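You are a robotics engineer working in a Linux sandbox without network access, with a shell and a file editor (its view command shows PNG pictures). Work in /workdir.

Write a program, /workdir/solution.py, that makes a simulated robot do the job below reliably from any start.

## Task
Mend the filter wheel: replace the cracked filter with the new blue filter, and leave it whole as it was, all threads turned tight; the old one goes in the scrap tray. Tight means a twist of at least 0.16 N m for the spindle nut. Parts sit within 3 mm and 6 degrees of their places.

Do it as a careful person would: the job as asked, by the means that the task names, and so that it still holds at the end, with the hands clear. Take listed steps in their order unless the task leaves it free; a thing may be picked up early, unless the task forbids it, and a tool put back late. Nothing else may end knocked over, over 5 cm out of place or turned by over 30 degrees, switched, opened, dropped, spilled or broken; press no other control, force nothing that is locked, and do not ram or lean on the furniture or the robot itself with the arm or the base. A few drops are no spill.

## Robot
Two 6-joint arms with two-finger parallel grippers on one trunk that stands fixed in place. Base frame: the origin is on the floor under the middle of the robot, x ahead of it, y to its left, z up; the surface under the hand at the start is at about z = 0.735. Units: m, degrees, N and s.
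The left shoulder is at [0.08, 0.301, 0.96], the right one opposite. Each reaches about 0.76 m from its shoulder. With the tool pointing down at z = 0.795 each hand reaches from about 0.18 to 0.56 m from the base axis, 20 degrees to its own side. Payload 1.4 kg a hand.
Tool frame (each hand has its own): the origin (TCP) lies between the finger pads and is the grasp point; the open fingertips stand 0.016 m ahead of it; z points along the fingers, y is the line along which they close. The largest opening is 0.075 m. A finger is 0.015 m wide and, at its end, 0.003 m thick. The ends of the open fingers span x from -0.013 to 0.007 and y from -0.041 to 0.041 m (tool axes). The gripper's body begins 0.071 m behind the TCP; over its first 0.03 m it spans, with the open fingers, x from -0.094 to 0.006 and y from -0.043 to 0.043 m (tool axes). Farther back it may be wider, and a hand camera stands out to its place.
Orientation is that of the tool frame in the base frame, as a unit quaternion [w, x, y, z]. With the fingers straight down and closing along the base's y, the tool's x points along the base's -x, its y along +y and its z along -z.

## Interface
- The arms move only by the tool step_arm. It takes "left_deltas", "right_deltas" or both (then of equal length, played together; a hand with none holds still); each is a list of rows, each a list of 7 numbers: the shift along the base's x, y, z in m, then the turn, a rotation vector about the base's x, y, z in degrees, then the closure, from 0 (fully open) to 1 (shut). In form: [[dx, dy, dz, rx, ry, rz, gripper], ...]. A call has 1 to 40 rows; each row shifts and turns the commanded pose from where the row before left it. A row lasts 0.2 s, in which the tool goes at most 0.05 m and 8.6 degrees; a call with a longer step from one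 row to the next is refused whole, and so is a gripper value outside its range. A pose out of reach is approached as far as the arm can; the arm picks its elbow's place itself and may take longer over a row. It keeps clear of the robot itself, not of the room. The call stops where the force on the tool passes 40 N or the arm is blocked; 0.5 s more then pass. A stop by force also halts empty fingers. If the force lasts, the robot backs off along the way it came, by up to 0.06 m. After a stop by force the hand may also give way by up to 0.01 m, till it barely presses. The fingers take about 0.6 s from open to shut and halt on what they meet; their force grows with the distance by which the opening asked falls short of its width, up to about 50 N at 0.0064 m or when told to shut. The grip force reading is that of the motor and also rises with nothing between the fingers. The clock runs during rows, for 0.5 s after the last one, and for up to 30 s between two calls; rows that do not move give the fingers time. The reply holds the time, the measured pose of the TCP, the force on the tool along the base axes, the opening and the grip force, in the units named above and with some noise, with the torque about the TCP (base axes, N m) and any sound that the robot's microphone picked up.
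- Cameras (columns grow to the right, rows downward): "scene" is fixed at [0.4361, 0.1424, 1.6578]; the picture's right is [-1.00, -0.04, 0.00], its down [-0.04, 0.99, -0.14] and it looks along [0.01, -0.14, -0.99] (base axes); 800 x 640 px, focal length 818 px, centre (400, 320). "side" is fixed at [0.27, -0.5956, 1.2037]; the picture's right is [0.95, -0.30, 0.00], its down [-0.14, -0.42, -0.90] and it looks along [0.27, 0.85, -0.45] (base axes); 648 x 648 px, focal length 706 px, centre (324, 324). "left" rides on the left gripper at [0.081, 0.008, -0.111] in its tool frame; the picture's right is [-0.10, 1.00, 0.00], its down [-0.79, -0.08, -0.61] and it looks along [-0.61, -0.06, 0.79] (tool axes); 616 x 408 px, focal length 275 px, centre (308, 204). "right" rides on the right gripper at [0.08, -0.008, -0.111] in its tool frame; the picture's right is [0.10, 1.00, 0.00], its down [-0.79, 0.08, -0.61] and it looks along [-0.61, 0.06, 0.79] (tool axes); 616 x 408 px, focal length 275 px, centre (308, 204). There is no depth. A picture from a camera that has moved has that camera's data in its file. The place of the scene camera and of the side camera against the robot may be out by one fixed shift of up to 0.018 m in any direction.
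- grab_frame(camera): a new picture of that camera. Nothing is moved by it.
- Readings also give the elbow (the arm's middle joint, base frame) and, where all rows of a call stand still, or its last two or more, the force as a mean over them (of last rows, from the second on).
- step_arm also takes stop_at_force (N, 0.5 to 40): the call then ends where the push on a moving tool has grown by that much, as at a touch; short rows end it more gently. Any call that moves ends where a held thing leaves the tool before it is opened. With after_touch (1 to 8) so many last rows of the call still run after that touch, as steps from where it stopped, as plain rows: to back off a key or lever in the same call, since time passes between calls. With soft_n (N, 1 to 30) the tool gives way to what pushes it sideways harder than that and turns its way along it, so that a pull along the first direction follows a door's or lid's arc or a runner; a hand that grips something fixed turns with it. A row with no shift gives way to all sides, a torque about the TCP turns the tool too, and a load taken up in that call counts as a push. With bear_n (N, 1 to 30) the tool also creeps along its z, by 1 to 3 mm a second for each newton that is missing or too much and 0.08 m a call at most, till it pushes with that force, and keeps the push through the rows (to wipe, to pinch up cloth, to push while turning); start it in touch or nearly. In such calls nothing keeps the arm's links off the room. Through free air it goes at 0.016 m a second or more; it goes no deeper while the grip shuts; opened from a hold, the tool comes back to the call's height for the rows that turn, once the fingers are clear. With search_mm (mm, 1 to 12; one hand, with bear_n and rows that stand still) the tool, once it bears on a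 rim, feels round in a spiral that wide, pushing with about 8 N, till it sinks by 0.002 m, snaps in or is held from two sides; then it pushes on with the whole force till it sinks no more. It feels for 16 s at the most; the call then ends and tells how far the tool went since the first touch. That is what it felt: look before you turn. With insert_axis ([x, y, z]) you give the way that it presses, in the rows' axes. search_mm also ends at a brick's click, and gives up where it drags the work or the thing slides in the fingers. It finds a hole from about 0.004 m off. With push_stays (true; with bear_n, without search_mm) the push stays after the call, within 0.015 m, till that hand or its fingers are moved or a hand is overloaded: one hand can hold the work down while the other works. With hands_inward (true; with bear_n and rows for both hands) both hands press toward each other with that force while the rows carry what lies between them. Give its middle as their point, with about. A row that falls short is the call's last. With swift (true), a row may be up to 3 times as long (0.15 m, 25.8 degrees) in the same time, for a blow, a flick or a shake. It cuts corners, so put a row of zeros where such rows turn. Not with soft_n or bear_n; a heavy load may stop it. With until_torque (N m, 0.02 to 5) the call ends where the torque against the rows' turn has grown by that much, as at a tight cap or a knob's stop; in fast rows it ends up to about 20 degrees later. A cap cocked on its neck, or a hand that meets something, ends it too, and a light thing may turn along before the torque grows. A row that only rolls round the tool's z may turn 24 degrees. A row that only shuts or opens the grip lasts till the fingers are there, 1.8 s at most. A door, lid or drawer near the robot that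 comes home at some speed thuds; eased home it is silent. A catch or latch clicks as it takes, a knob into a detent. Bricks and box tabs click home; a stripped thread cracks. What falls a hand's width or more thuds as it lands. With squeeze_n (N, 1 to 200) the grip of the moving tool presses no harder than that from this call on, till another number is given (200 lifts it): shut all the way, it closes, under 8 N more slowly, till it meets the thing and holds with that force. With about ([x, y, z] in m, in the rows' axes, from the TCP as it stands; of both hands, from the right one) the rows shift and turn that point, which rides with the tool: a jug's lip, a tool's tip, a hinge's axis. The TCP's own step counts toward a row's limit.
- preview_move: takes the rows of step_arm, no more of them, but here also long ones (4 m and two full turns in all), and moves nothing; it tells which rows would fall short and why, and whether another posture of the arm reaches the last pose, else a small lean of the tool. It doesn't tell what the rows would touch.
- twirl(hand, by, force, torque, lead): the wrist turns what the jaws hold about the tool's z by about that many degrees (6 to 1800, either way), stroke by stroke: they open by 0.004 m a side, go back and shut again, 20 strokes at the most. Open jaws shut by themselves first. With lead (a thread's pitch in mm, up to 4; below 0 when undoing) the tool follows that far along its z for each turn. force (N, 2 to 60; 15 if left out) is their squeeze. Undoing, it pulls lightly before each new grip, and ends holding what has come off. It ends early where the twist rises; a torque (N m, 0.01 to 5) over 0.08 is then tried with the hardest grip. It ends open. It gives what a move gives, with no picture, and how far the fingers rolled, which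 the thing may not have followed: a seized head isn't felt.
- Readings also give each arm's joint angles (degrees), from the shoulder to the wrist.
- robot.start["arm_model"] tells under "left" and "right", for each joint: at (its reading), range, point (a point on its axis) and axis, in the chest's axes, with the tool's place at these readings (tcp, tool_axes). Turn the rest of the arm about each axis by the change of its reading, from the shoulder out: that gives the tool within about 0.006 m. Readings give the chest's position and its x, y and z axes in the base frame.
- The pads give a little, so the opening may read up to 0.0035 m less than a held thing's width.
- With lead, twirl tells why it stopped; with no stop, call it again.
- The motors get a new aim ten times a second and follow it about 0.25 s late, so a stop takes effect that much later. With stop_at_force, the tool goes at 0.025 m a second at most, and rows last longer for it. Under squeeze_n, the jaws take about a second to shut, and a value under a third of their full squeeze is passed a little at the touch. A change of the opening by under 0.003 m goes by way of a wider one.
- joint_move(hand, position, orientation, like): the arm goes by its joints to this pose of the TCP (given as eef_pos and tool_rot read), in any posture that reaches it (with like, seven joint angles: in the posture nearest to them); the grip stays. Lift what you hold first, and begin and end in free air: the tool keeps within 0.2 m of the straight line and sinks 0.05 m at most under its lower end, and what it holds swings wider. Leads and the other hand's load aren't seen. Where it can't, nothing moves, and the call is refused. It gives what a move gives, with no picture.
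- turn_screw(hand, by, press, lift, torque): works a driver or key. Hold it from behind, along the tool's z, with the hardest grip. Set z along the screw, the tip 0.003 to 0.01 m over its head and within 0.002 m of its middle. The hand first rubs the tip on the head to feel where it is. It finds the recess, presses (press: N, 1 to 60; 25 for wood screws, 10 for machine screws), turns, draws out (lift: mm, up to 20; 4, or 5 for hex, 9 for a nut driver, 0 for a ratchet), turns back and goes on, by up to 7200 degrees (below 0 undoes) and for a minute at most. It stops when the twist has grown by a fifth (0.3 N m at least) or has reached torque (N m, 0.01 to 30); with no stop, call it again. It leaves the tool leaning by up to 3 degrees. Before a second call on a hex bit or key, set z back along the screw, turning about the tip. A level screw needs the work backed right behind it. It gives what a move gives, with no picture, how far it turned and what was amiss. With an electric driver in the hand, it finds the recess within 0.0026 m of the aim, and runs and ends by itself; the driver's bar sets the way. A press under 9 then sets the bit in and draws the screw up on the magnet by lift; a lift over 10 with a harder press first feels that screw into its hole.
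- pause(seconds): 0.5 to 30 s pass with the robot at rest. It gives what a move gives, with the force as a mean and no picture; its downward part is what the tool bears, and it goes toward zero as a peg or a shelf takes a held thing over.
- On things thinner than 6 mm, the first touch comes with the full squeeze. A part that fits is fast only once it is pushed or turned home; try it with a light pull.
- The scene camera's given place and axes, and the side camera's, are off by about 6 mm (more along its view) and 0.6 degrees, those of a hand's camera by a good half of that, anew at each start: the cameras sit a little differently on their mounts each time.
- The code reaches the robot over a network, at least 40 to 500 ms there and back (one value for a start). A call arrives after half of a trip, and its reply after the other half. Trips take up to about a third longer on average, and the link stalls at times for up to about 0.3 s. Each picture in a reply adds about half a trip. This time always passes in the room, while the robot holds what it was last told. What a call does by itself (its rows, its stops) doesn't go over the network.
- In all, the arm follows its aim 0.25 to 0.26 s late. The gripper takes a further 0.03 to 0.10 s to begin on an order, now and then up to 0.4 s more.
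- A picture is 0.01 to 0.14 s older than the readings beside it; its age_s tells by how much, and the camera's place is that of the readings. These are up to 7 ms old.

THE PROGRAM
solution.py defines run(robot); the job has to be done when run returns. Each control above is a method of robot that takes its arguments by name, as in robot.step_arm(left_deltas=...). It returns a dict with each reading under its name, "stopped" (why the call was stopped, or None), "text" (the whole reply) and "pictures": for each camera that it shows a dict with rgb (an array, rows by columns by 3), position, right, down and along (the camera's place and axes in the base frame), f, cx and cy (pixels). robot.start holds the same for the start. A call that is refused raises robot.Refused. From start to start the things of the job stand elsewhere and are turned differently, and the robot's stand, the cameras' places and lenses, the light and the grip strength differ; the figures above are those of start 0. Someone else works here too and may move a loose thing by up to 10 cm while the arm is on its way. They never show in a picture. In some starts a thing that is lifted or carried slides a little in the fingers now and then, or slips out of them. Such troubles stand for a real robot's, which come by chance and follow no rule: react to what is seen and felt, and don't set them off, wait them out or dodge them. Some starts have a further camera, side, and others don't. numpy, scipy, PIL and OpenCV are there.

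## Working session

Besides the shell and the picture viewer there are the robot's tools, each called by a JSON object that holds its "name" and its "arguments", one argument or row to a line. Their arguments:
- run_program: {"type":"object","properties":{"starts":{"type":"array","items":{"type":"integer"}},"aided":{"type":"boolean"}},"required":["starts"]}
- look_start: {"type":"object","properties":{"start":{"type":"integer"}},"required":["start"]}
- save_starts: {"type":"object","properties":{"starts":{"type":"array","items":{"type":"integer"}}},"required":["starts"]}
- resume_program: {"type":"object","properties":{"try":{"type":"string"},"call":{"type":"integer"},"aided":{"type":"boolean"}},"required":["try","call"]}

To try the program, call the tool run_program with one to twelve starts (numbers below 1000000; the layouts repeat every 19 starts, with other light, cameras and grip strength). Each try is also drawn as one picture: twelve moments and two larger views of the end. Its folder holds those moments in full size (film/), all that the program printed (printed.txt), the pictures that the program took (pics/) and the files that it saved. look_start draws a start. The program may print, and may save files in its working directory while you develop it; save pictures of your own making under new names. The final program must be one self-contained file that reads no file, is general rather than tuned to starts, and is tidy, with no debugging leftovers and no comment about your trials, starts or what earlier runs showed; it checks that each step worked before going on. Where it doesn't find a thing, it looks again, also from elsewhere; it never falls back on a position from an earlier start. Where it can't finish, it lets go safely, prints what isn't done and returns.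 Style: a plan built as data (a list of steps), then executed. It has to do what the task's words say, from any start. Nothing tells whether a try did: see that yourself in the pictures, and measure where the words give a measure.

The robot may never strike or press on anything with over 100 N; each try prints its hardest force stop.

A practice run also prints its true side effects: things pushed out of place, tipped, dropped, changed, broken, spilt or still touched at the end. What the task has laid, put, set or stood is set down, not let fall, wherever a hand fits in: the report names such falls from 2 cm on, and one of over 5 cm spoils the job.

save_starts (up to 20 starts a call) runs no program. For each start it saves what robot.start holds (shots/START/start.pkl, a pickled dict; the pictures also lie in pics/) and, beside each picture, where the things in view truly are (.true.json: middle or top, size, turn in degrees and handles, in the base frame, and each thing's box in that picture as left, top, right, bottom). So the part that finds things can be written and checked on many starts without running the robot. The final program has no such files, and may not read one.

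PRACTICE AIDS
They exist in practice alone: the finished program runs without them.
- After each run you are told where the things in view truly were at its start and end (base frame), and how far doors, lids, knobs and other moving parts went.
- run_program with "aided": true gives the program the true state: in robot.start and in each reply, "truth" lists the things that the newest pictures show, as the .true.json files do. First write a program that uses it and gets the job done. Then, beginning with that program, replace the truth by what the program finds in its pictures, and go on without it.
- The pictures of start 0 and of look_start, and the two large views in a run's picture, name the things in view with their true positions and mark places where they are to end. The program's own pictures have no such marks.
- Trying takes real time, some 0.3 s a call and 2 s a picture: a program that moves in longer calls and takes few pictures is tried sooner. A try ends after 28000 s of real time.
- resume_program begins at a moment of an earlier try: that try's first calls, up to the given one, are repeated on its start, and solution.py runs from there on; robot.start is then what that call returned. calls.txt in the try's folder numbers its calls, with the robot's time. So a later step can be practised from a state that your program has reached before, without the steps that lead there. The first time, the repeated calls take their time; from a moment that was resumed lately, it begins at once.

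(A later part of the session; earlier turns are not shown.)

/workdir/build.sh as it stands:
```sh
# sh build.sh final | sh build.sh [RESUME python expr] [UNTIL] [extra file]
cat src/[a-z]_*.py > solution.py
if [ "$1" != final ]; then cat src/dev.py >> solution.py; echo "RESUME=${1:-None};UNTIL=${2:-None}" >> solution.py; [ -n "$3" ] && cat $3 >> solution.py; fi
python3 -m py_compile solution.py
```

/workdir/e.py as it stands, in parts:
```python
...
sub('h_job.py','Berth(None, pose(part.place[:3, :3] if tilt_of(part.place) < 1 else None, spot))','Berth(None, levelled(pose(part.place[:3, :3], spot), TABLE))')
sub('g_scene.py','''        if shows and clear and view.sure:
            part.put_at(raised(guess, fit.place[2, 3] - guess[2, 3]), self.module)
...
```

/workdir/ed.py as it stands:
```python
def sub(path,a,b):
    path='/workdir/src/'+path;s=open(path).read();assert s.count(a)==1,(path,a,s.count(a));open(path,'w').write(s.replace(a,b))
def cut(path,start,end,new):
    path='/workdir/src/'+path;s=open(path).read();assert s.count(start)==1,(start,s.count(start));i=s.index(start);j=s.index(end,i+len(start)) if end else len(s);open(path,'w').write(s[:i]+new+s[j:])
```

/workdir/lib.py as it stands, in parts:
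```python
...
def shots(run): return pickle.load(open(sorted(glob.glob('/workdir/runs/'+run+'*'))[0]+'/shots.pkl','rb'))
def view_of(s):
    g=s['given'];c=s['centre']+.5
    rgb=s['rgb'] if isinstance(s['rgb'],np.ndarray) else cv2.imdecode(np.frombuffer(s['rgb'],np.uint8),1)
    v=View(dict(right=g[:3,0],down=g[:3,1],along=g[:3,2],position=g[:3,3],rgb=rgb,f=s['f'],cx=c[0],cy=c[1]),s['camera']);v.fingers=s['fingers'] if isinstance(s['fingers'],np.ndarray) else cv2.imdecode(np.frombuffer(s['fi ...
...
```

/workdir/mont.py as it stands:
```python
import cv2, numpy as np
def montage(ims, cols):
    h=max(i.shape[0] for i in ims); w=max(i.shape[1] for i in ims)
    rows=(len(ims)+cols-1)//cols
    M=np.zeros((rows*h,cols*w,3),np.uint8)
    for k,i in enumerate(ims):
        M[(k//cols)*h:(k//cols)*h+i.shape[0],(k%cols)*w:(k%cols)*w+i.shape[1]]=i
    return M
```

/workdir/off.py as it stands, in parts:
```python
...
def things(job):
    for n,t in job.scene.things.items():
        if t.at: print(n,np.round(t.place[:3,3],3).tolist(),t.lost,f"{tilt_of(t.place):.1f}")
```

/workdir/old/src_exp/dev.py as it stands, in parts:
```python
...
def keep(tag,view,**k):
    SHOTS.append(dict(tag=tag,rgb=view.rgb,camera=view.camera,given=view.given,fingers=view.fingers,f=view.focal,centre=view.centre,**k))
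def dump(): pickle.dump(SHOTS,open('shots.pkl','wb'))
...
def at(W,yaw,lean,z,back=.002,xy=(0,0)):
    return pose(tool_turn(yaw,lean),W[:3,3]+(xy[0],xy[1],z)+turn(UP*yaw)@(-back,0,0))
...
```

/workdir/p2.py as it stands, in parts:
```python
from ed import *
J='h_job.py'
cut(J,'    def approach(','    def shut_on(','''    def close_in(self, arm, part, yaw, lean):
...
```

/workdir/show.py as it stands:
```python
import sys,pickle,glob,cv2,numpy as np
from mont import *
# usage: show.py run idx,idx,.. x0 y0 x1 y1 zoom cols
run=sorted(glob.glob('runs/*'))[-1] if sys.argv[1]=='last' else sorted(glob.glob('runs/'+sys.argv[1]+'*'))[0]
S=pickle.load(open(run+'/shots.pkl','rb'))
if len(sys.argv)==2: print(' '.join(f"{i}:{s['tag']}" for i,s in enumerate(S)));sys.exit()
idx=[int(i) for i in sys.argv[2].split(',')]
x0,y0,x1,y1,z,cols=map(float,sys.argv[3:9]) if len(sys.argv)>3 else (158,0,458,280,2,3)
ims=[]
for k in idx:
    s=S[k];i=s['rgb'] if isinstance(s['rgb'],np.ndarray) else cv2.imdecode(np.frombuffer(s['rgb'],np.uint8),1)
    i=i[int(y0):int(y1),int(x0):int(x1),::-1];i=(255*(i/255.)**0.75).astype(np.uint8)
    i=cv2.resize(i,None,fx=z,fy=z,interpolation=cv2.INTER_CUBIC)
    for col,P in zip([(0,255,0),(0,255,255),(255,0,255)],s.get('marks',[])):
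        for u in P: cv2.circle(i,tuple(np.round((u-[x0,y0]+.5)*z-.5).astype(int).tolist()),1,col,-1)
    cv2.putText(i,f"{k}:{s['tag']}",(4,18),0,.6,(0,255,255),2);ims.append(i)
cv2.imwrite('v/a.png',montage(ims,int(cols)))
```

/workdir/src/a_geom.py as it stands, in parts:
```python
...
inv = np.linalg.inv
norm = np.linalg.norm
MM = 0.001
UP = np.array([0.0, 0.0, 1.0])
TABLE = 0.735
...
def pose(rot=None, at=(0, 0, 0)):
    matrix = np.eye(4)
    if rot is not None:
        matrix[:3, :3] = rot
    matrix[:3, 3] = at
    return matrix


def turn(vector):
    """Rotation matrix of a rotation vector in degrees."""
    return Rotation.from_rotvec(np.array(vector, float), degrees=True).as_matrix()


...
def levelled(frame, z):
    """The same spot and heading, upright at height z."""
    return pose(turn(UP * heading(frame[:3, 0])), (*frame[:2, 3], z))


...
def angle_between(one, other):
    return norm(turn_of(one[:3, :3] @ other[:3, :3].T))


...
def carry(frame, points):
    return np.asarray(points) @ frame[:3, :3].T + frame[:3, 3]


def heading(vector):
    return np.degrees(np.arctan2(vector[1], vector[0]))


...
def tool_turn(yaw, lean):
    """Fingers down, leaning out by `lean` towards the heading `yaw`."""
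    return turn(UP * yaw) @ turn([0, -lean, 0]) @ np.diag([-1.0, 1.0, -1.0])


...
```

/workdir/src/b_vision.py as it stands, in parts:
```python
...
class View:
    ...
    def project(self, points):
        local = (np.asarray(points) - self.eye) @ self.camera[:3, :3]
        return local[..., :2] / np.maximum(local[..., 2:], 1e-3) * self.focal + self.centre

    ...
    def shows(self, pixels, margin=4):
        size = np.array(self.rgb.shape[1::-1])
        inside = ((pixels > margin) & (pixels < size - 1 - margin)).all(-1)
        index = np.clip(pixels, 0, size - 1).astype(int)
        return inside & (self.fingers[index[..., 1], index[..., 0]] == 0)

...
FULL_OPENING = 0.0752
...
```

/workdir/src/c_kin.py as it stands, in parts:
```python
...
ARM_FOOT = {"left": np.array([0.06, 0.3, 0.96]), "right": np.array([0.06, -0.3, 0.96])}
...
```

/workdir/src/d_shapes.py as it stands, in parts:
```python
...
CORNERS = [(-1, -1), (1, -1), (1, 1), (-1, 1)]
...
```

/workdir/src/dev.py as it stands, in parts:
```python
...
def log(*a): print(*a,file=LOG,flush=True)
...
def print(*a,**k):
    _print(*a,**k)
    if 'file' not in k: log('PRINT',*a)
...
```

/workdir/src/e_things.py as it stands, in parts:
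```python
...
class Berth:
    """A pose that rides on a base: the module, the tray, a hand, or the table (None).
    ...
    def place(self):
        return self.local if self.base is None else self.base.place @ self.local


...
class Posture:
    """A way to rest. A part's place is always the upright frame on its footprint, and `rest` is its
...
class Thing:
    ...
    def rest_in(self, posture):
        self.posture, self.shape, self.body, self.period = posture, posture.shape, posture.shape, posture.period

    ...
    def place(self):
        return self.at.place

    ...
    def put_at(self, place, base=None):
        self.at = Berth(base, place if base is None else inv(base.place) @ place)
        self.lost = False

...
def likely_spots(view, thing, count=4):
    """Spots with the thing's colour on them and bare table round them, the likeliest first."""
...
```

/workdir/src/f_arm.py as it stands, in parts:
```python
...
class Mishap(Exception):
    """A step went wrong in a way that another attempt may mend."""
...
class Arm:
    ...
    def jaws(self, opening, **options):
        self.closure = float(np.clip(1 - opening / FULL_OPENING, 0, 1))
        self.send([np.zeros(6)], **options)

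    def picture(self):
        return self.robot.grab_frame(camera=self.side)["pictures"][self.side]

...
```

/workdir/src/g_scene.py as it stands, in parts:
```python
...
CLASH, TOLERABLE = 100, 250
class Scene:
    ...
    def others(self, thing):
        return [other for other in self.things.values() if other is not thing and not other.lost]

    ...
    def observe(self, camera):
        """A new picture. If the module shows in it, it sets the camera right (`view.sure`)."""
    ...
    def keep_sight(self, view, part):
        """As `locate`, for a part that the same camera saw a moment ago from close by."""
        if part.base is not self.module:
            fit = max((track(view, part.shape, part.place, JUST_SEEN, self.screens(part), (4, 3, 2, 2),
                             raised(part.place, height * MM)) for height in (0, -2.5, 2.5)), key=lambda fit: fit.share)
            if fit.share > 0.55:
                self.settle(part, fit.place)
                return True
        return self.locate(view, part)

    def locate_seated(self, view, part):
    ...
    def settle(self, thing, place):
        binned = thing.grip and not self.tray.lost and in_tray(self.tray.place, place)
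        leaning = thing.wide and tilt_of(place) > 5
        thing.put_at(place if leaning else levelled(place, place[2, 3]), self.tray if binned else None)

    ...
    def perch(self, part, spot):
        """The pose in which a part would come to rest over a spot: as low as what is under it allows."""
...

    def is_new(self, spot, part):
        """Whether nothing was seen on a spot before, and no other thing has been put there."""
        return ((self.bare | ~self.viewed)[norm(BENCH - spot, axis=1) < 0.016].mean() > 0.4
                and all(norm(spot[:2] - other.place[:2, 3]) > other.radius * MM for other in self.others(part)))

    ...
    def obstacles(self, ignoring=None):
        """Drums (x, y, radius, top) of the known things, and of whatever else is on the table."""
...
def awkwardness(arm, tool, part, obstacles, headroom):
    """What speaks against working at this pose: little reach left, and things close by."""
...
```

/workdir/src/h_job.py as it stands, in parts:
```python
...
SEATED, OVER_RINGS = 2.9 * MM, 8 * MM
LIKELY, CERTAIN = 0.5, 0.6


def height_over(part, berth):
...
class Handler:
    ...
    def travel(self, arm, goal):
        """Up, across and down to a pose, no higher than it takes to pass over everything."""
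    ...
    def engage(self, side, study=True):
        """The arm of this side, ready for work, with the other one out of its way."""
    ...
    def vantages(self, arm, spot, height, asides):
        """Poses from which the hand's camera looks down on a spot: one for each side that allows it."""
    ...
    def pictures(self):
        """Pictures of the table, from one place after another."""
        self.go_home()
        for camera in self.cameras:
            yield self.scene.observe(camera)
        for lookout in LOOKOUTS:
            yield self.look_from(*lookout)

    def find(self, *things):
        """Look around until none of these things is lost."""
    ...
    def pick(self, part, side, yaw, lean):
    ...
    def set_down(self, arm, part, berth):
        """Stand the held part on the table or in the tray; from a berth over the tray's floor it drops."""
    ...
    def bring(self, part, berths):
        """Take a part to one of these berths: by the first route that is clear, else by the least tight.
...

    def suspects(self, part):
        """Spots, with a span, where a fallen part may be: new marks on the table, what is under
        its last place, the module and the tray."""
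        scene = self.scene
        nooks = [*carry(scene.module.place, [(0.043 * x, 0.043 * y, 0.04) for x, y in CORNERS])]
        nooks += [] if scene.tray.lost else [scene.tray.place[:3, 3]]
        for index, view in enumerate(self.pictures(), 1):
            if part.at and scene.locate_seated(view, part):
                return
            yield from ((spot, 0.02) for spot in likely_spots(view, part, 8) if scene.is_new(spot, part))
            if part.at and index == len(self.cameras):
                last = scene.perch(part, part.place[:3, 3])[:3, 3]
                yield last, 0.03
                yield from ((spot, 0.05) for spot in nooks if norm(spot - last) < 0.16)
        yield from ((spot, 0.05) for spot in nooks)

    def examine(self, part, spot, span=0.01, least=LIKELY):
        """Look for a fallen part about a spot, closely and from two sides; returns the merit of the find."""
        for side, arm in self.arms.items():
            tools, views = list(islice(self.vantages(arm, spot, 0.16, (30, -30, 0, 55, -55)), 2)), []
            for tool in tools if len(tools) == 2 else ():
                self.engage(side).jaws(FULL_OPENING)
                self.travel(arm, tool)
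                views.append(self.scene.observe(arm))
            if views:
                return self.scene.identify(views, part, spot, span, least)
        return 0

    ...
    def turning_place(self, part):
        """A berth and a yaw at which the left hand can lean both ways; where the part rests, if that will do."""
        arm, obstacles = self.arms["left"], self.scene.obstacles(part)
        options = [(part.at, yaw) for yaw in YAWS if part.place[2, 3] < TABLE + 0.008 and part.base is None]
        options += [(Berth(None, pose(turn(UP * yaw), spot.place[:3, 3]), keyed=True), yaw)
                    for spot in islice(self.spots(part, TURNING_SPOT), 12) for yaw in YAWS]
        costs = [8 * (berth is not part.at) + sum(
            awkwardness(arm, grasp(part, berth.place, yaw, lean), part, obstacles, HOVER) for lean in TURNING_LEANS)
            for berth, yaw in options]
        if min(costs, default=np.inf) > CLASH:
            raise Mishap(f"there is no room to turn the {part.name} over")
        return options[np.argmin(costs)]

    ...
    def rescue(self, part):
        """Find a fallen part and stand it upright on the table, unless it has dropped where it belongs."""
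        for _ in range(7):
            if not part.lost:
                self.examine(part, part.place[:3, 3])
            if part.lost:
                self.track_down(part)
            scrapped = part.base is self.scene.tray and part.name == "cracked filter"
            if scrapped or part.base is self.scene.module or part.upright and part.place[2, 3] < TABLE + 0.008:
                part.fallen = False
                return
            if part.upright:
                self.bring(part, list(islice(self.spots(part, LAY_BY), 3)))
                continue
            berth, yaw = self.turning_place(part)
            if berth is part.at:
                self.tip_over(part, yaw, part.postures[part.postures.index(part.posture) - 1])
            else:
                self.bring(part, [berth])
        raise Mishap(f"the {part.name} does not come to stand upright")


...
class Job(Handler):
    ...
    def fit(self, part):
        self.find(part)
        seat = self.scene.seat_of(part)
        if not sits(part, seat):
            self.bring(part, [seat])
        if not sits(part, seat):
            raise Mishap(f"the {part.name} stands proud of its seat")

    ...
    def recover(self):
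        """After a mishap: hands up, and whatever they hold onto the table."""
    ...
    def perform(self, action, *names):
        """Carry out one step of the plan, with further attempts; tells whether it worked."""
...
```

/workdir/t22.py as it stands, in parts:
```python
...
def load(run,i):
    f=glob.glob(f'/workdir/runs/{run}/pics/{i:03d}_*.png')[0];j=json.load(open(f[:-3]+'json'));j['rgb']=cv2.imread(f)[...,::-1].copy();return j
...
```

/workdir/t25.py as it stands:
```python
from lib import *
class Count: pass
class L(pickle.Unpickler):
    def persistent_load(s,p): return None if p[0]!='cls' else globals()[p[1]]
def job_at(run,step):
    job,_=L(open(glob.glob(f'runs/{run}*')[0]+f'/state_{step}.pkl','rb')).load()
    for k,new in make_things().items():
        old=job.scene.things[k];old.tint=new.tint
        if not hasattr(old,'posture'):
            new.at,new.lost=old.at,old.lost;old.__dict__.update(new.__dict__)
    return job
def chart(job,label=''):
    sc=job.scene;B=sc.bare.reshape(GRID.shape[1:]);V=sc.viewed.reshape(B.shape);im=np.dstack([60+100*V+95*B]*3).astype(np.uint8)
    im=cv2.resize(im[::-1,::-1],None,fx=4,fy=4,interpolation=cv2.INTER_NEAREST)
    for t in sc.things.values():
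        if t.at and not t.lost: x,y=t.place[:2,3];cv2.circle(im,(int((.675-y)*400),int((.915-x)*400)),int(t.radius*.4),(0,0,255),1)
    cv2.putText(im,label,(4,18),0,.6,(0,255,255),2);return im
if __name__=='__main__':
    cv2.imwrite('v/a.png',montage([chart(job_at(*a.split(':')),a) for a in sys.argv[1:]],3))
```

```bash
cd /workdir && cat src/d_shapes.py; cat src/dev.py
```

```text
# ---------------------------------------------------------------- shapes of the parts
# Each shape stands on its own origin; sizes are in millimetres.

def rim(radius, z, only=0, at=(0, 0), spacing=2.0):
    return circle(radius * MM, z * MM, only, np.multiply(at, MM), spacing * MM)


def drum(radius, foot, top, at=(0, 0)):
    return tuple(MM * np.array([*at, radius, foot, top]))


def oblong(half_x, half_y, z, only, cut=0.0):
    """The four edges of a level rectangle, each `cut` short of the corners."""
    corners = MM * np.array([(half_x * x, half_y * y, z) for x, y in CORNERS])
    return [segment(a + unit(b - a) * cut * MM, b - unit(b - a) * cut * MM, 30, only)
            for a, b in zip(np.roll(corners, 1, 0), corners)]


def fence(half_x, half_y, radius, top):
    """A row of drums along a rectangle."""
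    return [drum(radius, 0, top, point[:2] / MM) for point in joined(oblong(half_x, half_y, 0, 0))[0]]


def ring_shape(z=0.0, at=(0, 0), spacing=2.0):
    return Shape([rim(15.65, z, NEAR, at, spacing), rim(15.75, z + 13, FAR, at, spacing),
                  rim(12.4, z + 17, BACK, at, spacing)],
                 [drum(15.75, z, z + 13, at), drum(12.9, z + 13, z + 17.4, at)],
                 [drum(15.75, z + 1, z + 12, at)])


def open_module(vacant):
    """The module without its cover, and without the filter and ring of one slot."""
    collars = [drum(13.5, 32, 36, at) for at in SLOTS]
    wheel = PLATE + Shape([rim(9.75, 55.4)], [drum(9.7, 32, 55.4), drum(3, 55.4, 103)] + collars,
                          walls=[drum(6, 55.4, 103)])
    return sum((ring_shape(43, at, 2.5) for slot, at in enumerate(SLOTS) if slot != vacant), wheel)


PITCH, THREAD, TRAY_FLOOR = 1 * MM, 6 * MM, 4 * MM
CORNERS = [(-1, -1), (1, -1), (1, 1), (-1, 1)]
SLOTS = [45 * turn(UP * angle)[:2, 0] for angle in range(30, 360, 60)]
PLATE = Shape(oblong(79.8, 79.8, 20.5, FAR) + oblong(79.25, 79.25, 1.9, NEAR) + [rim(66, 31.5)]
              + [rim(3.8, 23.4, 0, (69.07 * x, 69.07 * y)) for x, y in CORNERS],
              [drum(66, 26, 31.5)], walls=fence(70, 70, 10, 23))
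SHUT_MODULE = PLATE + Shape([rim(64.05, 59.9, FAR)] + [rim(13.37, 60, 0, at, 3) for at in SLOTS],
                            [drum(64, 55, 59.9), drum(19.5, 60, 76), drum(23, 76, 90), drum(14, 90, 115)]
                            + [drum(17, 32, 56, at) for at in SLOTS])
NUT = Shape([rim(12.1, 18.3, spacing=1.5), rim(13.05, 7.3, NEAR, spacing=1.5), rim(3.4, 18.3)],
            [drum(12.1, 7, 18.3)], [drum(13.2, 8, 16)])
PULLEY = Shape([rim(22.2, 14), rim(22.25, 0.3, NEAR), rim(3.5, 14)], [drum(22.2, 0.3, 14)],
               [drum(22.6, 1, 13)])
COVER = Shape([rim(64, 4), rim(19, 19.75), rim(18.85, 4, NEAR), rim(3.6, 20)]
              + [rim(13.37, 4, 0, at, 2.5) for at in SLOTS],
              [drum(18.85, 4, 19.75), drum(64, 0, 4)], [drum(18.85, 5, 19)])
RING = ring_shape()
FILTER = Shape([rim(11.8, 0, NEAR, spacing=1.5), rim(12.05, 17.2, FAR, spacing=1.5),
                rim(10.9, 18, NEAR, spacing=1.5)], [drum(12, 0, 17.2)], [drum(12.2, 1, 14)])
NUT_ALL_ROUND = Shape([rim(12.7, 17.6), rim(13.05, 7.05), rim(8.05, 0), rim(3.3, 17.6), rim(3.3, 0)],
                      [drum(12.5, 7, 17.6), drum(8, 0, 8)], [drum(13, 8, 16), drum(8, 0, 5.3)])
PULLEY_ALL_ROUND = Shape([rim(22.2, 14), rim(22.2, 0), rim(3.5, 14), rim(3.5, 0)], [drum(22.2, 0, 14)], PULLEY.flanks)
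RING_ALL_ROUND = Shape([rim(15.65, 0), rim(15.75, 13), rim(12.4, 17)], RING.drums, RING.flanks)
FILTER_ALL_ROUND = Shape([rim(11.8, 0), rim(12.05, 17.2)], FILTER.drums, FILTER.flanks)
TRAY = Shape(oblong(55, 41.2, 25, FAR, 8) + oblong(54, 41.2, 1, NEAR, 8), [], walls=fence(53, 39, 2.5, 25))


# ================================================================ development harness
import pickle, time, sys, os
np.set_printoptions(precision=2,suppress=True,linewidth=220)
LOG=open('log.txt','w'); SHOTS=[]; DEV=dict(n=0,truth=[],job=None,clock=0)
def log(*a): print(*a,file=LOG,flush=True)
class Count:
    def __init__(s,robot): s._r=robot;s.start=robot.start;s.Refused=robot.Refused
    def __getattr__(s,k):
        if k.startswith('_'): raise AttributeError(k)
        f=getattr(s._r,k)
        def g(**kw):
            DEV['n']+=1;r=f(**kw);DEV['reply']=r;DEV['clock']=r.get('clock',DEV['clock'])
            if k=='grab_frame': DEV['truth']=r.get('truth',[])
            return r
        return g
def _rel(p):
    m=DEV['job'].scene.module
    return (p[:3,3]-(m.place[:3,3] if m.at else 0))*1e3
_send=Arm.send
def send(s,rows,**k):
    before=s.place
    try: _send(s,rows,**k)
    finally:
        r=DEV['reply'];who=sys._getframe(1)
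        while who.f_code.co_name in('follow','move','send','circle'): who=who.f_back
        extra=''.join(' | '+l for l in r['text'].split('\n') if l and not l.startswith(('left_','right_','chest','clock','left joint','right joint')))
        log(f"{DEV['n']:4d} t{DEV['clock']:.0f} {s.side[0]} {who.f_code.co_name} n{len(rows)} cmd{np.sum(rows,0)[:3]*1e3} got{(s.place-before)[:3,3]*1e3} at{_rel(s.place)} y{yaw_of(s.place):.0f} l{180-tilt_of(s.place):.0f} F{np.array(r[s.side+'_wrist_force'])} Mz{s.twist:.2f} w{s.opening*1e3:.1f}"+(f" STOP {s.stopped}" if s.stopped else '')+extra[:200])
Arm.send=send
_track=track;FITS=[]
def track(view,shape,guess,spread,others=(),*a,**k):
    f=_track(view,shape,guess,spread,others,*a,**k)
    view.fits=getattr(view,'fits',[])+[(shape,f,others,view.camera)]
    who=sys._getframe(1).f_code.co_name
    if who in('<genexpr>','find_near','<listcomp>','identify') or DEV.get('quiet'): view.fits.pop()
    elif who!='search': log(f"       fit {who} share{f.share:.2f} n{f.count} d{(f.place-guess)[:3,3]*1e3} turn{turn_of(f.place[:3,:3]@guess[:3,:3].T)}")
    return f
_search=search
def search(view,thing,*a,**k):
    n=len(getattr(view,'fits',[]));f=_search(view,thing,*a,**k);tried=getattr(view,'fits',[])[n:]
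    if f: log(f"       {thing.name} share{f.share:.2f} n{f.count} tries{len(tried)}"+(f" d{(f.place-thing.place)[:3,3]*1e3} turn{turn_of(f.place[:3,:3]@thing.place[:3,:3].T)}" if thing.at else f" at{f.place[:3,3]}"))
    else: log(f"       {thing.name} NOT FOUND {[round(float(t[1].share),2) for t in tried][:8]}")
    if tried: view.fits=view.fits[:n]+[tried[-1] if f else max(tried,key=lambda t:t[1].share)]
    return f
_near=find_near
def find_near(view,shape,place,spread,others):
    f=_near(view,shape,place,spread,others)
    if f: view.fits=view.fits+[(shape,f,others,view.camera)];log(f"       near share{f.share:.2f} n{f.count} d{(f.place-place)[:3,3]*1e3} turn{turn_of(f.place[:3,:3]@place[:3,:3].T)}")
    else: log('       near NONE')
    return f
_observe=Scene.observe
def flush():
    v=DEV.pop('view',None)
    if v is None: return
    marks=[];c=v.camera
    for shape,f,others,cam in getattr(v,'fits',[]):
        v.camera=cam;marks.append(v.project(carry(f.place,shape.outline(v,f.place,others)[0])).astype(np.float32))
    v.camera=c
    SHOTS.append(dict(v.meta,rgb=cv2.imencode('.png',v.rgb)[1].tobytes(),camera=c,given=v.given,fingers=cv2.imencode('.png',v.fingers)[1].tobytes(),f=v.focal,centre=v.centre,marks=marks,sure=v.sure))
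def observe(s,camera):
    flush();who=sys._getframe(1)
    if who.f_code.co_name in('check',): who=who.f_back
    name=getattr(camera,'side',None) or camera.name
    log(f"{DEV['n']+1:4d} look#{len(SHOTS)} {name} {who.f_code.co_name}")
    v=_observe(s,camera);DEV['view']=v
    v.meta=dict(tag=f"{name[0]}:{who.f_code.co_name}",call=DEV['n'],truth=DEV['truth'],step=DEV.get('step'),slot=s.slot,tool=getattr(camera,'place',None),opening=getattr(camera,'opening',0),
        places={k:(t.place,getattr(t.base,'name',None) or getattr(t.base,'side',None),t.lost) for k,t in s.things.items() if t.at})
    load=getattr(camera,'load',None);M=[t for t in DEV['truth'] if t['name']=='filter module']
    if load and M:
        c=carry(load.place,(0,0,load.height*MM/2))-s.module.place[:3,3]
        T=[t for t in DEV['truth'] if load.name.split()[-1] in t['name'] and t['name']!='filter module']
        R=turn(UP*wrap(heading(s.module.place[:3,0])-M[0]['yaw'],180))
        E=[(c-R@(np.array(t['centre'])-(*M[0]['centre'][:2],TABLE)),t) for t in T]
        if E: e,t=min(E,key=lambda e:norm(e[0]));log(f"       belief-truth {t['name']} {e*1e3} tilt{t['tilt']}/{tilt_of(load.place):.1f}")
    return v
Scene.observe=observe
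_choose=Handler.choose
def choose(s,part,source,berth):
    t=time.time();c=_choose(s,part,source,berth);log(f"       choose {part.name} {source.place[:2,3]}->{berth.place[:2,3]}: {c} {time.time()-t:.1f}s");return c
Handler.choose=choose
class Saver(pickle.Pickler):
    def persistent_id(s,o):
        if isinstance(o,Count): return ('robot',)
        if isinstance(o,type) and o.__name__ in('Job','Scene','Arm','FixedCamera','Calibration','Thing','Berth','Grip','Shape','Posture','Tumbled'): return ('cls',o.__name__)
        if callable(o) and getattr(o,'__name__','') in('<lambda>','grooved','wide_below'): return ('none',)
def save_state(job,index):
    with open(f'state_{index}.pkl','wb') as f: Saver(f).dump((job,DEV['n']))
def load_state(path,robot):
    class L(pickle.Unpickler):
        def persistent_load(s,p): return robot if p[0]=='robot' else globals()[p[1]] if p[0]=='cls' else None
    job,DEV['n']=L(open(path,'rb')).load()
    for k,new in make_things().items():
        old=job.scene.things[k];i=old.postures.index(old.posture) if hasattr(old,'postures') else 0;old.__dict__.update({a:b for a,b in new.__dict__.items() if a not in('at','lost','fallen')});old.rest_in(old.postures[i])
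    job.tried=[]
    if job.scene.slot is not None: job.scene.module.body=open_module(job.scene.slot)
    return job
_print=print
def print(*a,**k):
    _print(*a,**k)
    if 'file' not in k: log('PRINT',*a)
ATTEMPTS=5
def run(robot):
    robot=Count(robot);t0=time.time()
    job=DEV['job']=load_state(f'/workdir/runs/{RESUME[0]}/state_{RESUME[1]}.pkl',robot) if RESUME else Job(robot)
    try:
        for index,step in list(enumerate(PLAN))[RESUME[1] if RESUME else 0:UNTIL]:
            DEV['step']=index;save_state(job,index);log(f"STEP {index} {describe(*step)} call {DEV['n']} real {time.time()-t0:.0f}s")
            if not job.perform(*step):
                job.perform(Job.recover);job.perform(Job.withdraw);print('Not done from',describe(*step));return
        save_state(job,UNTIL or len(PLAN));log(f"STEP end call {DEV['n']}")
        if 'extra' in globals(): extra(job)
        if UNTIL is None:
            robot.grab_frame(camera='scene');print('tilted',[(t['name'],t['tilt']) for t in DEV['truth'] if t['tilt']>1])
        print(f"Done t={DEV['clock']:.0f} calls={DEV['n']} pics={len(SHOTS)}")
    finally:
        flush();pickle.dump(SHOTS,open('shots.pkl','wb'))
_identify=Scene.identify
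def identify(s,views,part,spot,span,least):
    t=time.time();n=len(getattr(views[-1],'fits',[]));DEV['quiet']=True;m=_identify(s,views,part,spot,span,least);DEV['quiet']=False;ok=not part.lost
    v=views[-1];v.fits=getattr(v,'fits',[])[:n]+([(part.shape,Fit(part.place,1,1,None),(),v.camera)] if ok else [])
    log(f"       identify {part.name} at{spot*1e3} span{span}: {ok and part.postures.index(part.posture)} {ok and (part.place[:3,3]-spot)*1e3} heading{ok and heading(part.place[:3,0]):.0f} merit{m:.2f} {time.time()-t:.1f}s")
    return m
Scene.identify=identify
```

```bash
cd /workdir && cat x_lay.py; ls -la runs/*/shots.pkl | awk '{print $9, int($5/1e6)}' | sed 's#runs/##;s#/shots.pkl##' | tr '\n' ';' | cut -c1-2500; echo; grep "PRINT\|identify" runs/051_start324/log.txt | cut -c1-200
```

```text
def lay(job,part):
    """dev: upright -> lying -> inverted, by the reverse quarter turn; pictures at each stage"""
    sc=job.scene
    for target in (1,2):
        if target>=len(part.postures): break
        for attempt in range(3):
          try:
            if part.upright:
                job.find(part)
                up=part.postures[0];part.rest_in(part.postures[-1 if len(part.postures)>2 else 0])
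                if len(part.postures)==2: part.rest_in(Posture(up.shape,up.rest,0,10.5))
                berth,yaw=job.turning_place(part);part.rest_in(up)
                if berth is not part.at: job.bring(part,[berth])
                part.rest_in(Posture(up.shape,up.rest,0,float(np.round(-part.postures[1].rest[0,3]/MM,1))))
                part.put_at(pose(turn(UP*yaw),part.place[:3,3]));berth=Berth(None,levelled(part.place,TABLE),keyed=True)
                try: arm=job.pick(part,'left',yaw,50)
                finally: part.rest_in(up)
            else:
                yaw=heading(part.place[:3,0]);berth=Berth(None,levelled(part.place,TABLE),keyed=True)
                arm=job.pick(part,'left',yaw,50)
            break
          except Mishap as m: print('retry',m);job.recover()
        else: raise Mishap('lay')
        P=part.postures[target];part.put_at(part.place@part.posture.rest@inv(P.rest),arm);part.rest_in(P)
        job.set_down(arm,part,[berth]);part.fallen=True
        keep=part.at;log('LAID',part.name,target)
        part.lost=True;ok=job.examine(part,keep.place[:3,3])
        print('laid',part.name,target,'seen',ok and part.postures.index(part.posture),ok and (part.place-keep.place)[:3,3]*1e3,ok and round(angle_between(part.place,keep.place)),truth_of(part,keep))
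        if not ok or part.posture is not P or part.lying and angle_between(part.place,keep.place)>45: part.at=keep;part.lost=False;part.rest_in(P)
def truth_of(part,keep):
    T=[t for t in DEV['truth'] if part.name.split()[-1] in t['name'] and 'module' not in t['name']]
    t=min(T,key=lambda t:norm(np.array(t['centre'][:2])-keep.place[:2,3]),default=None)
    return t and (t['centre'],t['tilt'])
def extra(job):
    far=norm(job.scene.things['new filter'].place[:2,3]-ARM_FOOT['left'][:2])>.71 and job.scene.things['new filter'].place[1,3]>0
    if far:
        for index,step in list(enumerate(PLAN))[UNTIL:]:
            DEV['step']=index;save_state(job,index);log(f"STEP {index} {describe(*step)} call {DEV['n']}")
            if not job.perform(*step): return print('Not done from',describe(*step))
        return
    for name in NAMES:
        part=job.scene.things[name];log('STEP lay',name,'call',DEV['n'])
        try:
            lay(job,part)
            print('rescued',name,job.perform(Job.rescue,name),truth_of(part,part.at))
        except Mishap as m: print('lay failed',name,m);job.recover()
NAMES=['spindle nut','baffle ring','belt pulley','new filter']
004_start0 13;005_start12 22;005_start15 22;005_start5 22;005_start7 22;006_start0 5;007_start0 39;008_start0 22;009_start0 13;010_start0 25;011_start0 25;013_start0 33;014_start0 24;015_start0 1;016_start0 1;017_start5 6;018_start0 8;018_start10 8;018_start16 8;018_start17 8;018_start5 8;018_start9 8;021_start3 21;021_start6 4;022_start5 2;023_start5 5;024_start5 6;025_start14 29;025_start4 26;025_start8 23;027_start100 6;028_start100 0;029_start102 3;029_start98 9;030_start100 1;031_start100 11;032_start1 8;032_start10 9;032_start119 4;032_start24 4;032_start43 4;032_start5 3;032_start62 3;032_start81 3;033_start0 32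;033_start15 29;033_start18 30;033_start24 9;033_start3 33;033_start7 30;034_start2 37;034_start62 38;034_start7 37;036_start2 2;037_start2 17;037_start4 20;037_start7 40;039_start202 30;040_start201 2;041_start201 17;042_start201 2;042_start202 3;042_start3 3;042_start8 2;043_start220 28;043_start239 27;044_start239 6;045_start218 21;046_start239 2;048_start258 2;050_start258 7;051_start325 26;

PRINT DROP baffle ring at [454.57 198.95  83.87] rel [-69.25  86.14  83.87]
PRINT set aside baffle ring: the baffle ring slipped out of the fingers
       identify baffle ring at[497.49 214.85 735.  ] span0.02: 0 [1.62 1.39 1.99] heading0 merit0.79 20.7s
PRINT rescue ends baffle ring False [499.11 216.23   1.99] None [([0.486, 0.193, 0.743], 180)]
PRINT fit baffle ring: the baffle ring does not go onto its seat
PRINT fit baffle ring: the baffle ring does not go onto its seat
PRINT fit baffle ring: the baffle ring does not go onto its seat
PRINT fit baffle ring: the baffle ring does not go onto its seat
PRINT fit baffle ring: the baffle ring does not go onto its seat
PRINT Not done from fit baffle ring
```

```bash
cd /workdir && python3 show.py 051_start325 43,44,45,46,47,48 150 60 470 380 1.3 3; grep -n -A2 "look#4[3-9] " runs/051_start325/log.txt | cut -c1-170 | head -40
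```

```text
290: 204 look#43 left examine
291- 205 t409 l jaws n1 cmd[0. 0. 0.] got[0. 0. 0.] at[-88.61 105.65  70.55] y25 l12 F[-1.5  0.6  1.3] Mz-0.04 w74.8
292- 206 t412 l travel n9 cmd[  2.52 -19.89  -1.78] got[  1.41 -18.65  -3.28] at[-87.2   86.99  67.27] y-34 l12 F[-4.7  0.9  0.5] Mz0.03 w74.8
293: 207 look#44 left examine
294-       identify spindle nut at[396.97 274.47 735.  ] span0.02: 2 [5.11 1.31 1.52] heading0 merit0.62 14.3s
295- 208 t422 l jaws n1 cmd[0. 0. 0.] got[-0.21  0.09 -0.42] at[-87.41  87.09  66.85] y-34 l12 F[0.7 0.3 0.5] Mz0.00 w42.2
--
297: 210 look#45 left aim
298-       spindle nut share0.67 n70 tries5 d[ 0.17 -0.36  0.83] turn[-0.47 -0.06 -0.01]
299- 211 t428 l close_in n4 cmd[  1.1   -1.28 -24.9 ] got[  1.05  -2.47 -24.14] at[-103.5    92.5    49.53] y40 l48 F[-0.2  0.5  0.8] Mz-0.04 w39.6
300: 212 look#46 left aim
301-       spindle nut share0.76 n79 tries2 d[-0.6  -1.51  0.1 ] turn[-0.18 -0.24 -0.  ]
302- 213 t431 l close_in n2 cmd[ -0.5   -0.18 -12.44] got[ -0.35   0.35 -11.81] at[-103.85   92.86   37.72] y40 l48 F[-1.5  0.6  0.9] Mz0.00 w39.6
303: 214 look#47 left aim
304- 215 t434 l close_in n3 cmd[ -0.34  -0.27 -11.2 ] got[  0.11  -0.22 -10.97] at[-103.74   92.64   26.75] y40 l48 F[0.1 0.1 2.2] Mz-0.04 w39.6
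305: 216 look#48 left aim
306-       spindle nut NOT FOUND [0.5, 0.49, 0.49, 0.5, 0.49, 0.49, 0.34, 0.48]
307: 217 look#49 left aim
308-       spindle nut NOT FOUND [0.49, 0.49, 0.48, 0.49, 0.48, 0.48, 0.34, 0.48]
309-PRINT rescue ends spindle nut True [401.5  274.11   2.75] None [([0.415, 0.274, 0.744], 180)]
```

View /workdir/v/a.png

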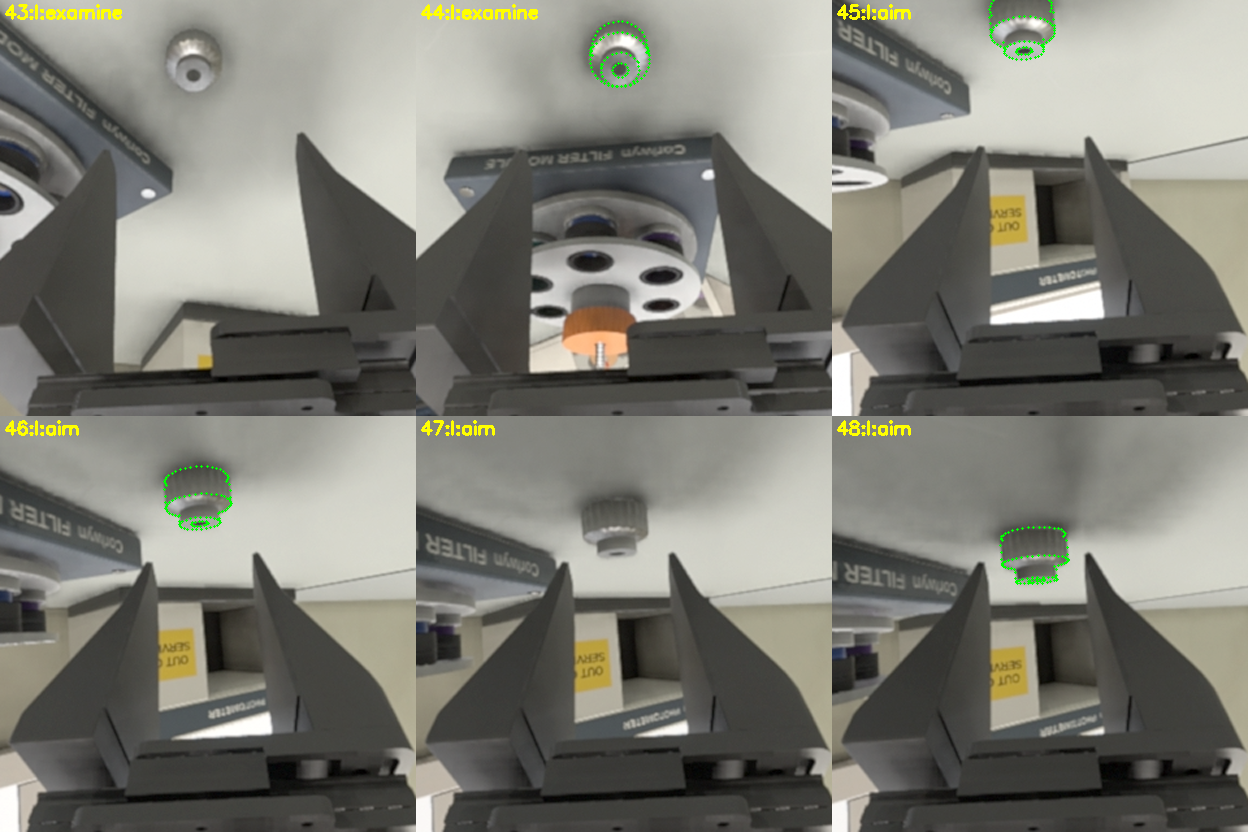

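```bash
cd /workdir && cat > t46.py <<'E'
from lib import *
cases=[]
for d in sorted(glob.glob('runs/03[2-9]_*/shots.pkl')+glob.glob('runs/04*/shots.pkl')):
    run=d.split('/')[1]
    try: S=pickle.load(open(d,'rb'))
    except Exception as e: continue
    for k,s in enumerate(S):
        T=[t for t in s['truth'] if t['name']=='baffle ring' and t['centre'][2]<.746 and (t['tilt']<3 or t['tilt']>177)]
        if T and s['tag'][0]=='l' and 'baffle ring' in s['places']:
            v=view_of(s);p=s['places']['baffle ring'][0]
            if norm(p[:2,3]-T[0]['centre'][:2])<.04 and norm(v.eye-p[:3,3])<.25 and v.shows(v.project(p[None,:3,3]))[0] and s['tag'][2:] in('examine','aim'):
                cases.append((run,k,s,T[0]['tilt']))
pickle.dump(cases,open('ring_cases.pkl','wb'))
import collections
print(collections.Counter((r,t>90,s['tag']) for r,k,s,t in cases))
E
python3 t46.py; sed -n '/^class Tumbled/,/^def /p' src/b_vision.py; sed -n '/^def track/,/^def /p' src/b_vision.py
```

```text
Counter({('037_start7', False, 'l:aim'): 10, ('045_start218', False, 'l:aim'): 6, ('037_start7', False, 'l:examine'): 3, ('033_start15', False, 'l:examine'): 2, ('034_start7', False, 'l:examine'): 2, ('033_start3', False, 'l:examine'): 1, ('033_start7', False, 'l:examine'): 1})
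class Tumbled(Shape):
    """A shape that `rest` turns over; `bulk` is an upright drum round it."""

    def __init__(self, shape, rest, bulk):
        super().__init__([], [bulk])
        self.inner, self.rest = shape, rest

    def contour(self, eye):
        points, tangents, facing = self.inner.contour(carry(inv(self.rest), eye))
        return carry(self.rest, points), tangents @ self.rest[:3, :3].T, facing


@dataclass
class Fit:
    """A place found in a picture, the share and the number of outline points that matched,
    and the covariance of three turns and three shifts in the shape's axes."""
    place: np.ndarray
    share: float
    count: int
    doubt: np.ndarray


def nudged(place, change):
def track(view, shape, guess, spread, others=(), reaches=(6, 5, 4, 3, 2, 2), start=None, yaw=None):
    """Fit a shape's edges to a picture. `spread` is the prior about `guess`: three turns
    (degrees) and three shifts (m), in the shape's own axes or in those of the heading `yaw`."""
    axes = np.kron(np.eye(2), np.eye(3) if yaw is None else guess[:3, :3].T @ turn(UP * yaw))
    prior = axes @ np.diag(np.array(spread, float) ** -2) @ axes.T
    relative = np.eye(4) if start is None else inv(guess) @ start
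    change = np.r_[turn_of(relative[:3, :3]), relative[:3, 3]]
    probes = np.diag([1e-3] * 3 + [1e-6] * 3)
    for reach in reaches:
        place = nudged(guess, change)
        points, tangents = shape.outline(view, place, others)
        if len(points) < 10:
            return Fit(guess, 0.0, 0, inv(prior))
        pixels = view.project(carry(place, points))
        normals = view.normals(carry(place, points), tangents @ place[:3, :3].T)
        offset, strength = view.edges(pixels, normals, reach)
        found = pixels + offset[:, None] * normals
        trust = np.clip((strength - 3) / 12, 0, 1)

        def misfit(trial):
            return ((view.project(carry(nudged(guess, trial), points)) - found) * normals).sum(1)

        base = misfit(change)
        slopes = np.array([(misfit(change + probe) - base) / probe.sum() for probe in probes]).T
        step = np.zeros(6)
        for _ in range(6):
            error = base + slopes @ step
            weight = trust / (1 + (error / (0.2 * reach)) ** 2) / 0.4 ** 2
            normal = slopes.T @ (weight[:, None] * slopes) + prior
            step = -np.linalg.solve(normal, slopes.T @ (weight * base) + prior @ change)
        change = change + step
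    matched = (abs(base + slopes @ step) < 0.6) & (strength > 5)
    return Fit(nudged(guess, change), matched.mean(), int(matched.sum()), inv(normal))


def slide(view, shape, guess, span, others=()):
```

```bash
cd /workdir && cat ed.py && cat > e9.py <<'E'
from ed import *
sub('g_scene.py','''            if fit.share > 0.55:
                self.settle(part, fit.place)''','''            if fit.share > (0.4 if part.fallen else 0.55):
                self.settle(part, fit.place)''')
sub('g_scene.py','''    def is_new(self, spot, part):''','''    def stands_free(self, part):
        """Whether a part rests on the table itself, and not on or in another thing."""
        return (part.base is None and part.place[2, 3] < TABLE + 8 * MM
                and self.perch(part, part.place[:3, 3])[2, 3] < TABLE + 2 * MM)

    def nooks(self, part):
        """Spots, with a span, that cover the things on which a part could come to rest."""
        quarters = carry(self.module.place, [(0.043 * x, 0.043 * y, 0.04) for x, y in CORNERS])
        return [(spot, 0.05) for spot in quarters] + [
            (thing.place[:3, 3], 0.05 if thing.radius > 40 else 0.02) for thing in self.others(part)
            if thing.base is None and thing.radius > 20 and thing is not self.module]

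    def is_new(self, spot, part):''')
cut('h_job.py','    def suspects(self, part):','    def examine(self','''    def suspects(self, part):
        """Spots, with a span, where a fallen part may be: new marks on the table, what is under its
        last place, and the other things. The circle round that place widens with every picture."""
        scene = self.scene
        last = scene.perch(part, (part if part.at else scene.tray if scene.tray.at else scene.module).place[:3, 3])[:3, 3]
        waiting = [(norm(spot - last) + CIRCLE, spot, span) for spot, span in [(last, 0.03)] + scene.nooks(part)]
        for index, view in enumerate(self.pictures(), 1):
            if part.at and scene.locate_seated(view, part):
                return
            marks = [spot for spot in likely_spots(view, part, 8) if scene.is_new(spot, part)]
            waiting += [(norm(spot[:2] - last[:2]) + 0.02 * rank, spot, 0.02) for rank, spot in enumerate(marks)]
            waiting.sort(key=lambda suspect: suspect[0])
            while waiting and waiting[0][0] < index * CIRCLE:
                yield waiting.pop(0)[1:]

''')
sub('h_job.py','(part if part.at else scene.tray if scene.tray.at else scene.module)','(part if part.at else scene.module)')
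sub('h_job.py','LIKELY, CERTAIN = 0.5, 0.6\n','LIKELY, CERTAIN = 0.5, 0.6\nCIRCLE = 0.17\n')
sub('h_job.py','if part.place[2, 3] < TABLE + 0.008 and part.base is None]','if self.scene.stands_free(part)]')
sub('h_job.py','part.upright and part.place[2, 3] < TABLE + 0.008:','part.upright and self.scene.stands_free(part):')
E
python3 e9.py; sed -n '/def suspects/,/def examine/p' src/h_job.py
cat > x_flip.py <<'E'
def views_of(job,part,label):
    arm=job.engage('left');arm.jaws(FULL_OPENING);spot=part.place[:3,3]
    tools=list(islice(job.vantages(arm,spot,0.16,(30,-30,0,55,-55)),2))
    yaw=heading(spot-ARM_FOOT['left'])
    for aside,lean,h in ((0,48,.02),(25,40,.03),(0,-10,.05)):
        t=pose(tool_turn(yaw+aside,lean),spot+UP*(h+.01))
        if awkwardness(arm,t,part,job.scene.obstacles(part),.02)<CLASH: tools.append(t)
    for t in tools:
        job.travel(arm,t);v=job.scene.observe(arm);v.meta['tag']='l:data:'+part.name+':'+label
def lay(job,part):
    for target in (1,2):
        for attempt in range(3):
          try:
            if part.upright:
                job.find(part)
                up=part.postures[0];part.rest_in(part.postures[-1])
                try: berth,yaw=job.turning_place(part)
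                finally: part.rest_in(up)
                if berth is not part.at: job.bring(part,[berth])
                if part.right_way_up and not attempt: views_of(job,part,'up')
                part.rest_in(Posture(up.shape,up.rest,0,float(np.round(-part.postures[1].rest[0,3]/MM,1))))
                part.put_at(pose(turn(UP*yaw),part.place[:3,3]));foot=levelled(part.place,TABLE)[:3,3];part.fallen=True
                try: arm=job.pick(part,'left',yaw,48)
                finally: part.rest_in(up);part.fallen=False
            else:
                yaw=heading(part.place[:3,0]);foot=levelled(part.place,TABLE)[:3,3]
                arm=job.pick(part,'left',yaw,48)
            break
          except Mishap as m: print('retry',m);job.recover()
        else: raise Mishap('lay')
        P=part.postures[target];part.put_at(part.place@part.posture.rest@inv(P.rest),arm);part.rest_in(P)
        job.set_down(arm,part,Berth(None,pose(tool_turn(yaw,-30)@part.at.local[:3,:3],foot)));part.fallen=True
        part.put_at(levelled(part.place,TABLE));keep=part.at;log('LAID',part.name,target)
        part.lost=True;ok=job.examine(part,keep.place[:3,3])
        print('laid',part.name,target,'seen',not part.lost and part.postures.index(part.posture),round(ok,2),truth_of(part,keep))
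        if part.lost or (part.posture is not P and target==1) or part.lying and angle_between(part.place,keep.place)>45: part.at=keep;part.lost=False
        part.rest_in(P)
    if part.right_way_up: views_of(job,part,'down')
def truth_of(part,keep):
    T=[t for t in DEV['truth'] if part.name.split()[-1] in t['name'] and 'module' not in t['name']]
    t=min(T,key=lambda t:norm(np.array(t['centre'][:2])-keep.place[:2,3]),default=None)
    return t and t['tilt']
def extra(job):
    for name in NAMES:
        part=job.scene.things[name];log('STEP lay',name,'call',DEV['n'])
        try:
            lay(job,part);part.lost=True
            print('rescued',name,job.perform(Job.rescue,name),truth_of(part,part.at))
        except Mishap as m: print('lay failed',name,m);job.perform(Job.recover)
NAMES=['baffle ring','spindle nut','new filter']
ATTEMPTS=3
E
sh build.sh None 6 x_flip.py; cat > t47.py <<'E'
from t25 import *
job=job_at('049_start258',8);sc=job.scene
for p in sc.things.values():
    if p.grip: print(p.name,sc.stands_free(p),len(sc.nooks(p)))
E
python3 t47.py
```

```text
def sub(path,a,b):
    path='/workdir/src/'+path;s=open(path).read();assert s.count(a)==1,(path,a,s.count(a));open(path,'w').write(s.replace(a,b))
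def cut(path,start,end,new):
    path='/workdir/src/'+path;s=open(path).read();assert s.count(start)==1,(start,s.count(start));i=s.index(start);j=s.index(end,i+len(start)) if end else len(s);open(path,'w').write(s[:i]+new+s[j:])
    def suspects(self, part):
        """Spots, with a span, where a fallen part may be: new marks on the table, what is under its
        last place, and the other things. The circle round that place widens with every picture."""
        scene = self.scene
        last = scene.perch(part, (part if part.at else scene.module).place[:3, 3])[:3, 3]
        waiting = [(norm(spot - last) + CIRCLE, spot, span) for spot, span in [(last, 0.03)] + scene.nooks(part)]
        for index, view in enumerate(self.pictures(), 1):
            if part.at and scene.locate_seated(view, part):
                return
            marks = [spot for spot in likely_spots(view, part, 8) if scene.is_new(spot, part)]
            waiting += [(norm(spot[:2] - last[:2]) + 0.02 * rank, spot, 0.02) for rank, spot in enumerate(marks)]
            waiting.sort(key=lambda suspect: suspect[0])
            while waiting and waiting[0][0] < index * CIRCLE:
                yield waiting.pop(0)[1:]

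    def examine(self, part, spot, span=0.01, least=LIKELY):
new filter False 7
cracked filter False 7
baffle ring True 7
wheel cover True 6
belt pulley True 6
spindle nut True 7
```

```bash
cd /workdir && sh build.sh None 1 x_flip.py && echo "NAMES=['new filter']" >> solution.py
```

```text
(no output)
```

{"name": "run_program", "arguments": {
  "starts": [7],
  "aided": true
}}

```text
start 7: the program ran to its end; ended at 302 s after 234 calls; force stops 0; side effects: none; picture: runs/053_start7/film.png
truly, at the start (base frame, m): filter module middle [0.528, 0.209, 0.786], turned -24.0 degrees; blue filter middle [0.381, 0.11, 0.744], turned 146.0 degrees; baffle ring middle [0.51, 0.167, 0.786], turned -24.0 degrees; teal filter middle [0.555, 0.172, 0.776], turned -24.0 degrees; baffle ring middle [0.555, 0.172, 0.786], turned -24.0 degrees; green filter middle [0.573, 0.213, 0.776], turned -24.0 degrees; baffle ring middle [0.573, 0.213, 0.786], turned -24.0 degrees; yellow filter middle [0.547, 0.25, 0.776], turned -24.0 degrees; baffle ring middle [0.547, 0.25, 0.786], turned -24.0 degrees; red filter middle [0.502, 0.245, 0.776], turned -24.0 degrees; baffle ring middle [0.502, 0.245, 0.786], turned -24.0 degrees; purple filter middle [0.484, 0.204, 0.776], turned -24.0 degrees; baffle ring middle [0.484, 0.204, 0.786], turned -24.0 degrees; wheel cover middle [0.528, 0.209, 0.801], turned -24.0 degrees; belt pulley middle [0.528, 0.209, 0.818], turned -24.0 degrees; spindle nut middle [0.528, 0.209, 0.834], turned -24.0 degrees
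truly, at the end (base frame, m): filter module middle [0.528, 0.209, 0.786], turned -24.0 degrees; blue filter middle [0.385, 0.111, 0.744], turned 162.0 degrees; baffle ring middle [0.51, 0.167, 0.786], turned -24.0 degrees; teal filter middle [0.555, 0.172, 0.776], turned -24.0 degrees; baffle ring middle [0.555, 0.172, 0.786], turned -24.0 degrees; green filter middle [0.573, 0.213, 0.776], turned -24.0 degrees; baffle ring middle [0.573, 0.213, 0.786], turned -24.0 degrees; yellow filter middle [0.547, 0.25, 0.776], turned -24.0 degrees; baffle ring middle [0.547, 0.25, 0.786], turned -24.0 degrees; red filter middle [0.502, 0.245, 0.776], turned -24.0 degrees; baffle ring middle [0.502, 0.245, 0.786], turned -24.0 degrees; purple filter middle [0.484, 0.204, 0.776], turned -24.0 degrees; baffle ring middle [0.484, 0.204, 0.786], turned -24.0 degrees; wheel cover middle [0.528, 0.209, 0.801], turned -24.0 degrees; belt pulley middle [0.528, 0.209, 0.818], turned -24.0 degrees; spindle nut middle [0.528, 0.209, 0.834], turned -24.0 degrees
laid new filter 1 seen 1 0.74 90
laid new filter 2 seen 2 0.78 180
rescued new filter True 0
Done t=301 calls=234 pics=58
```

```bash
cd /workdir && sh build.sh None 6 x_flip.py
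```

```text
(no output)
```

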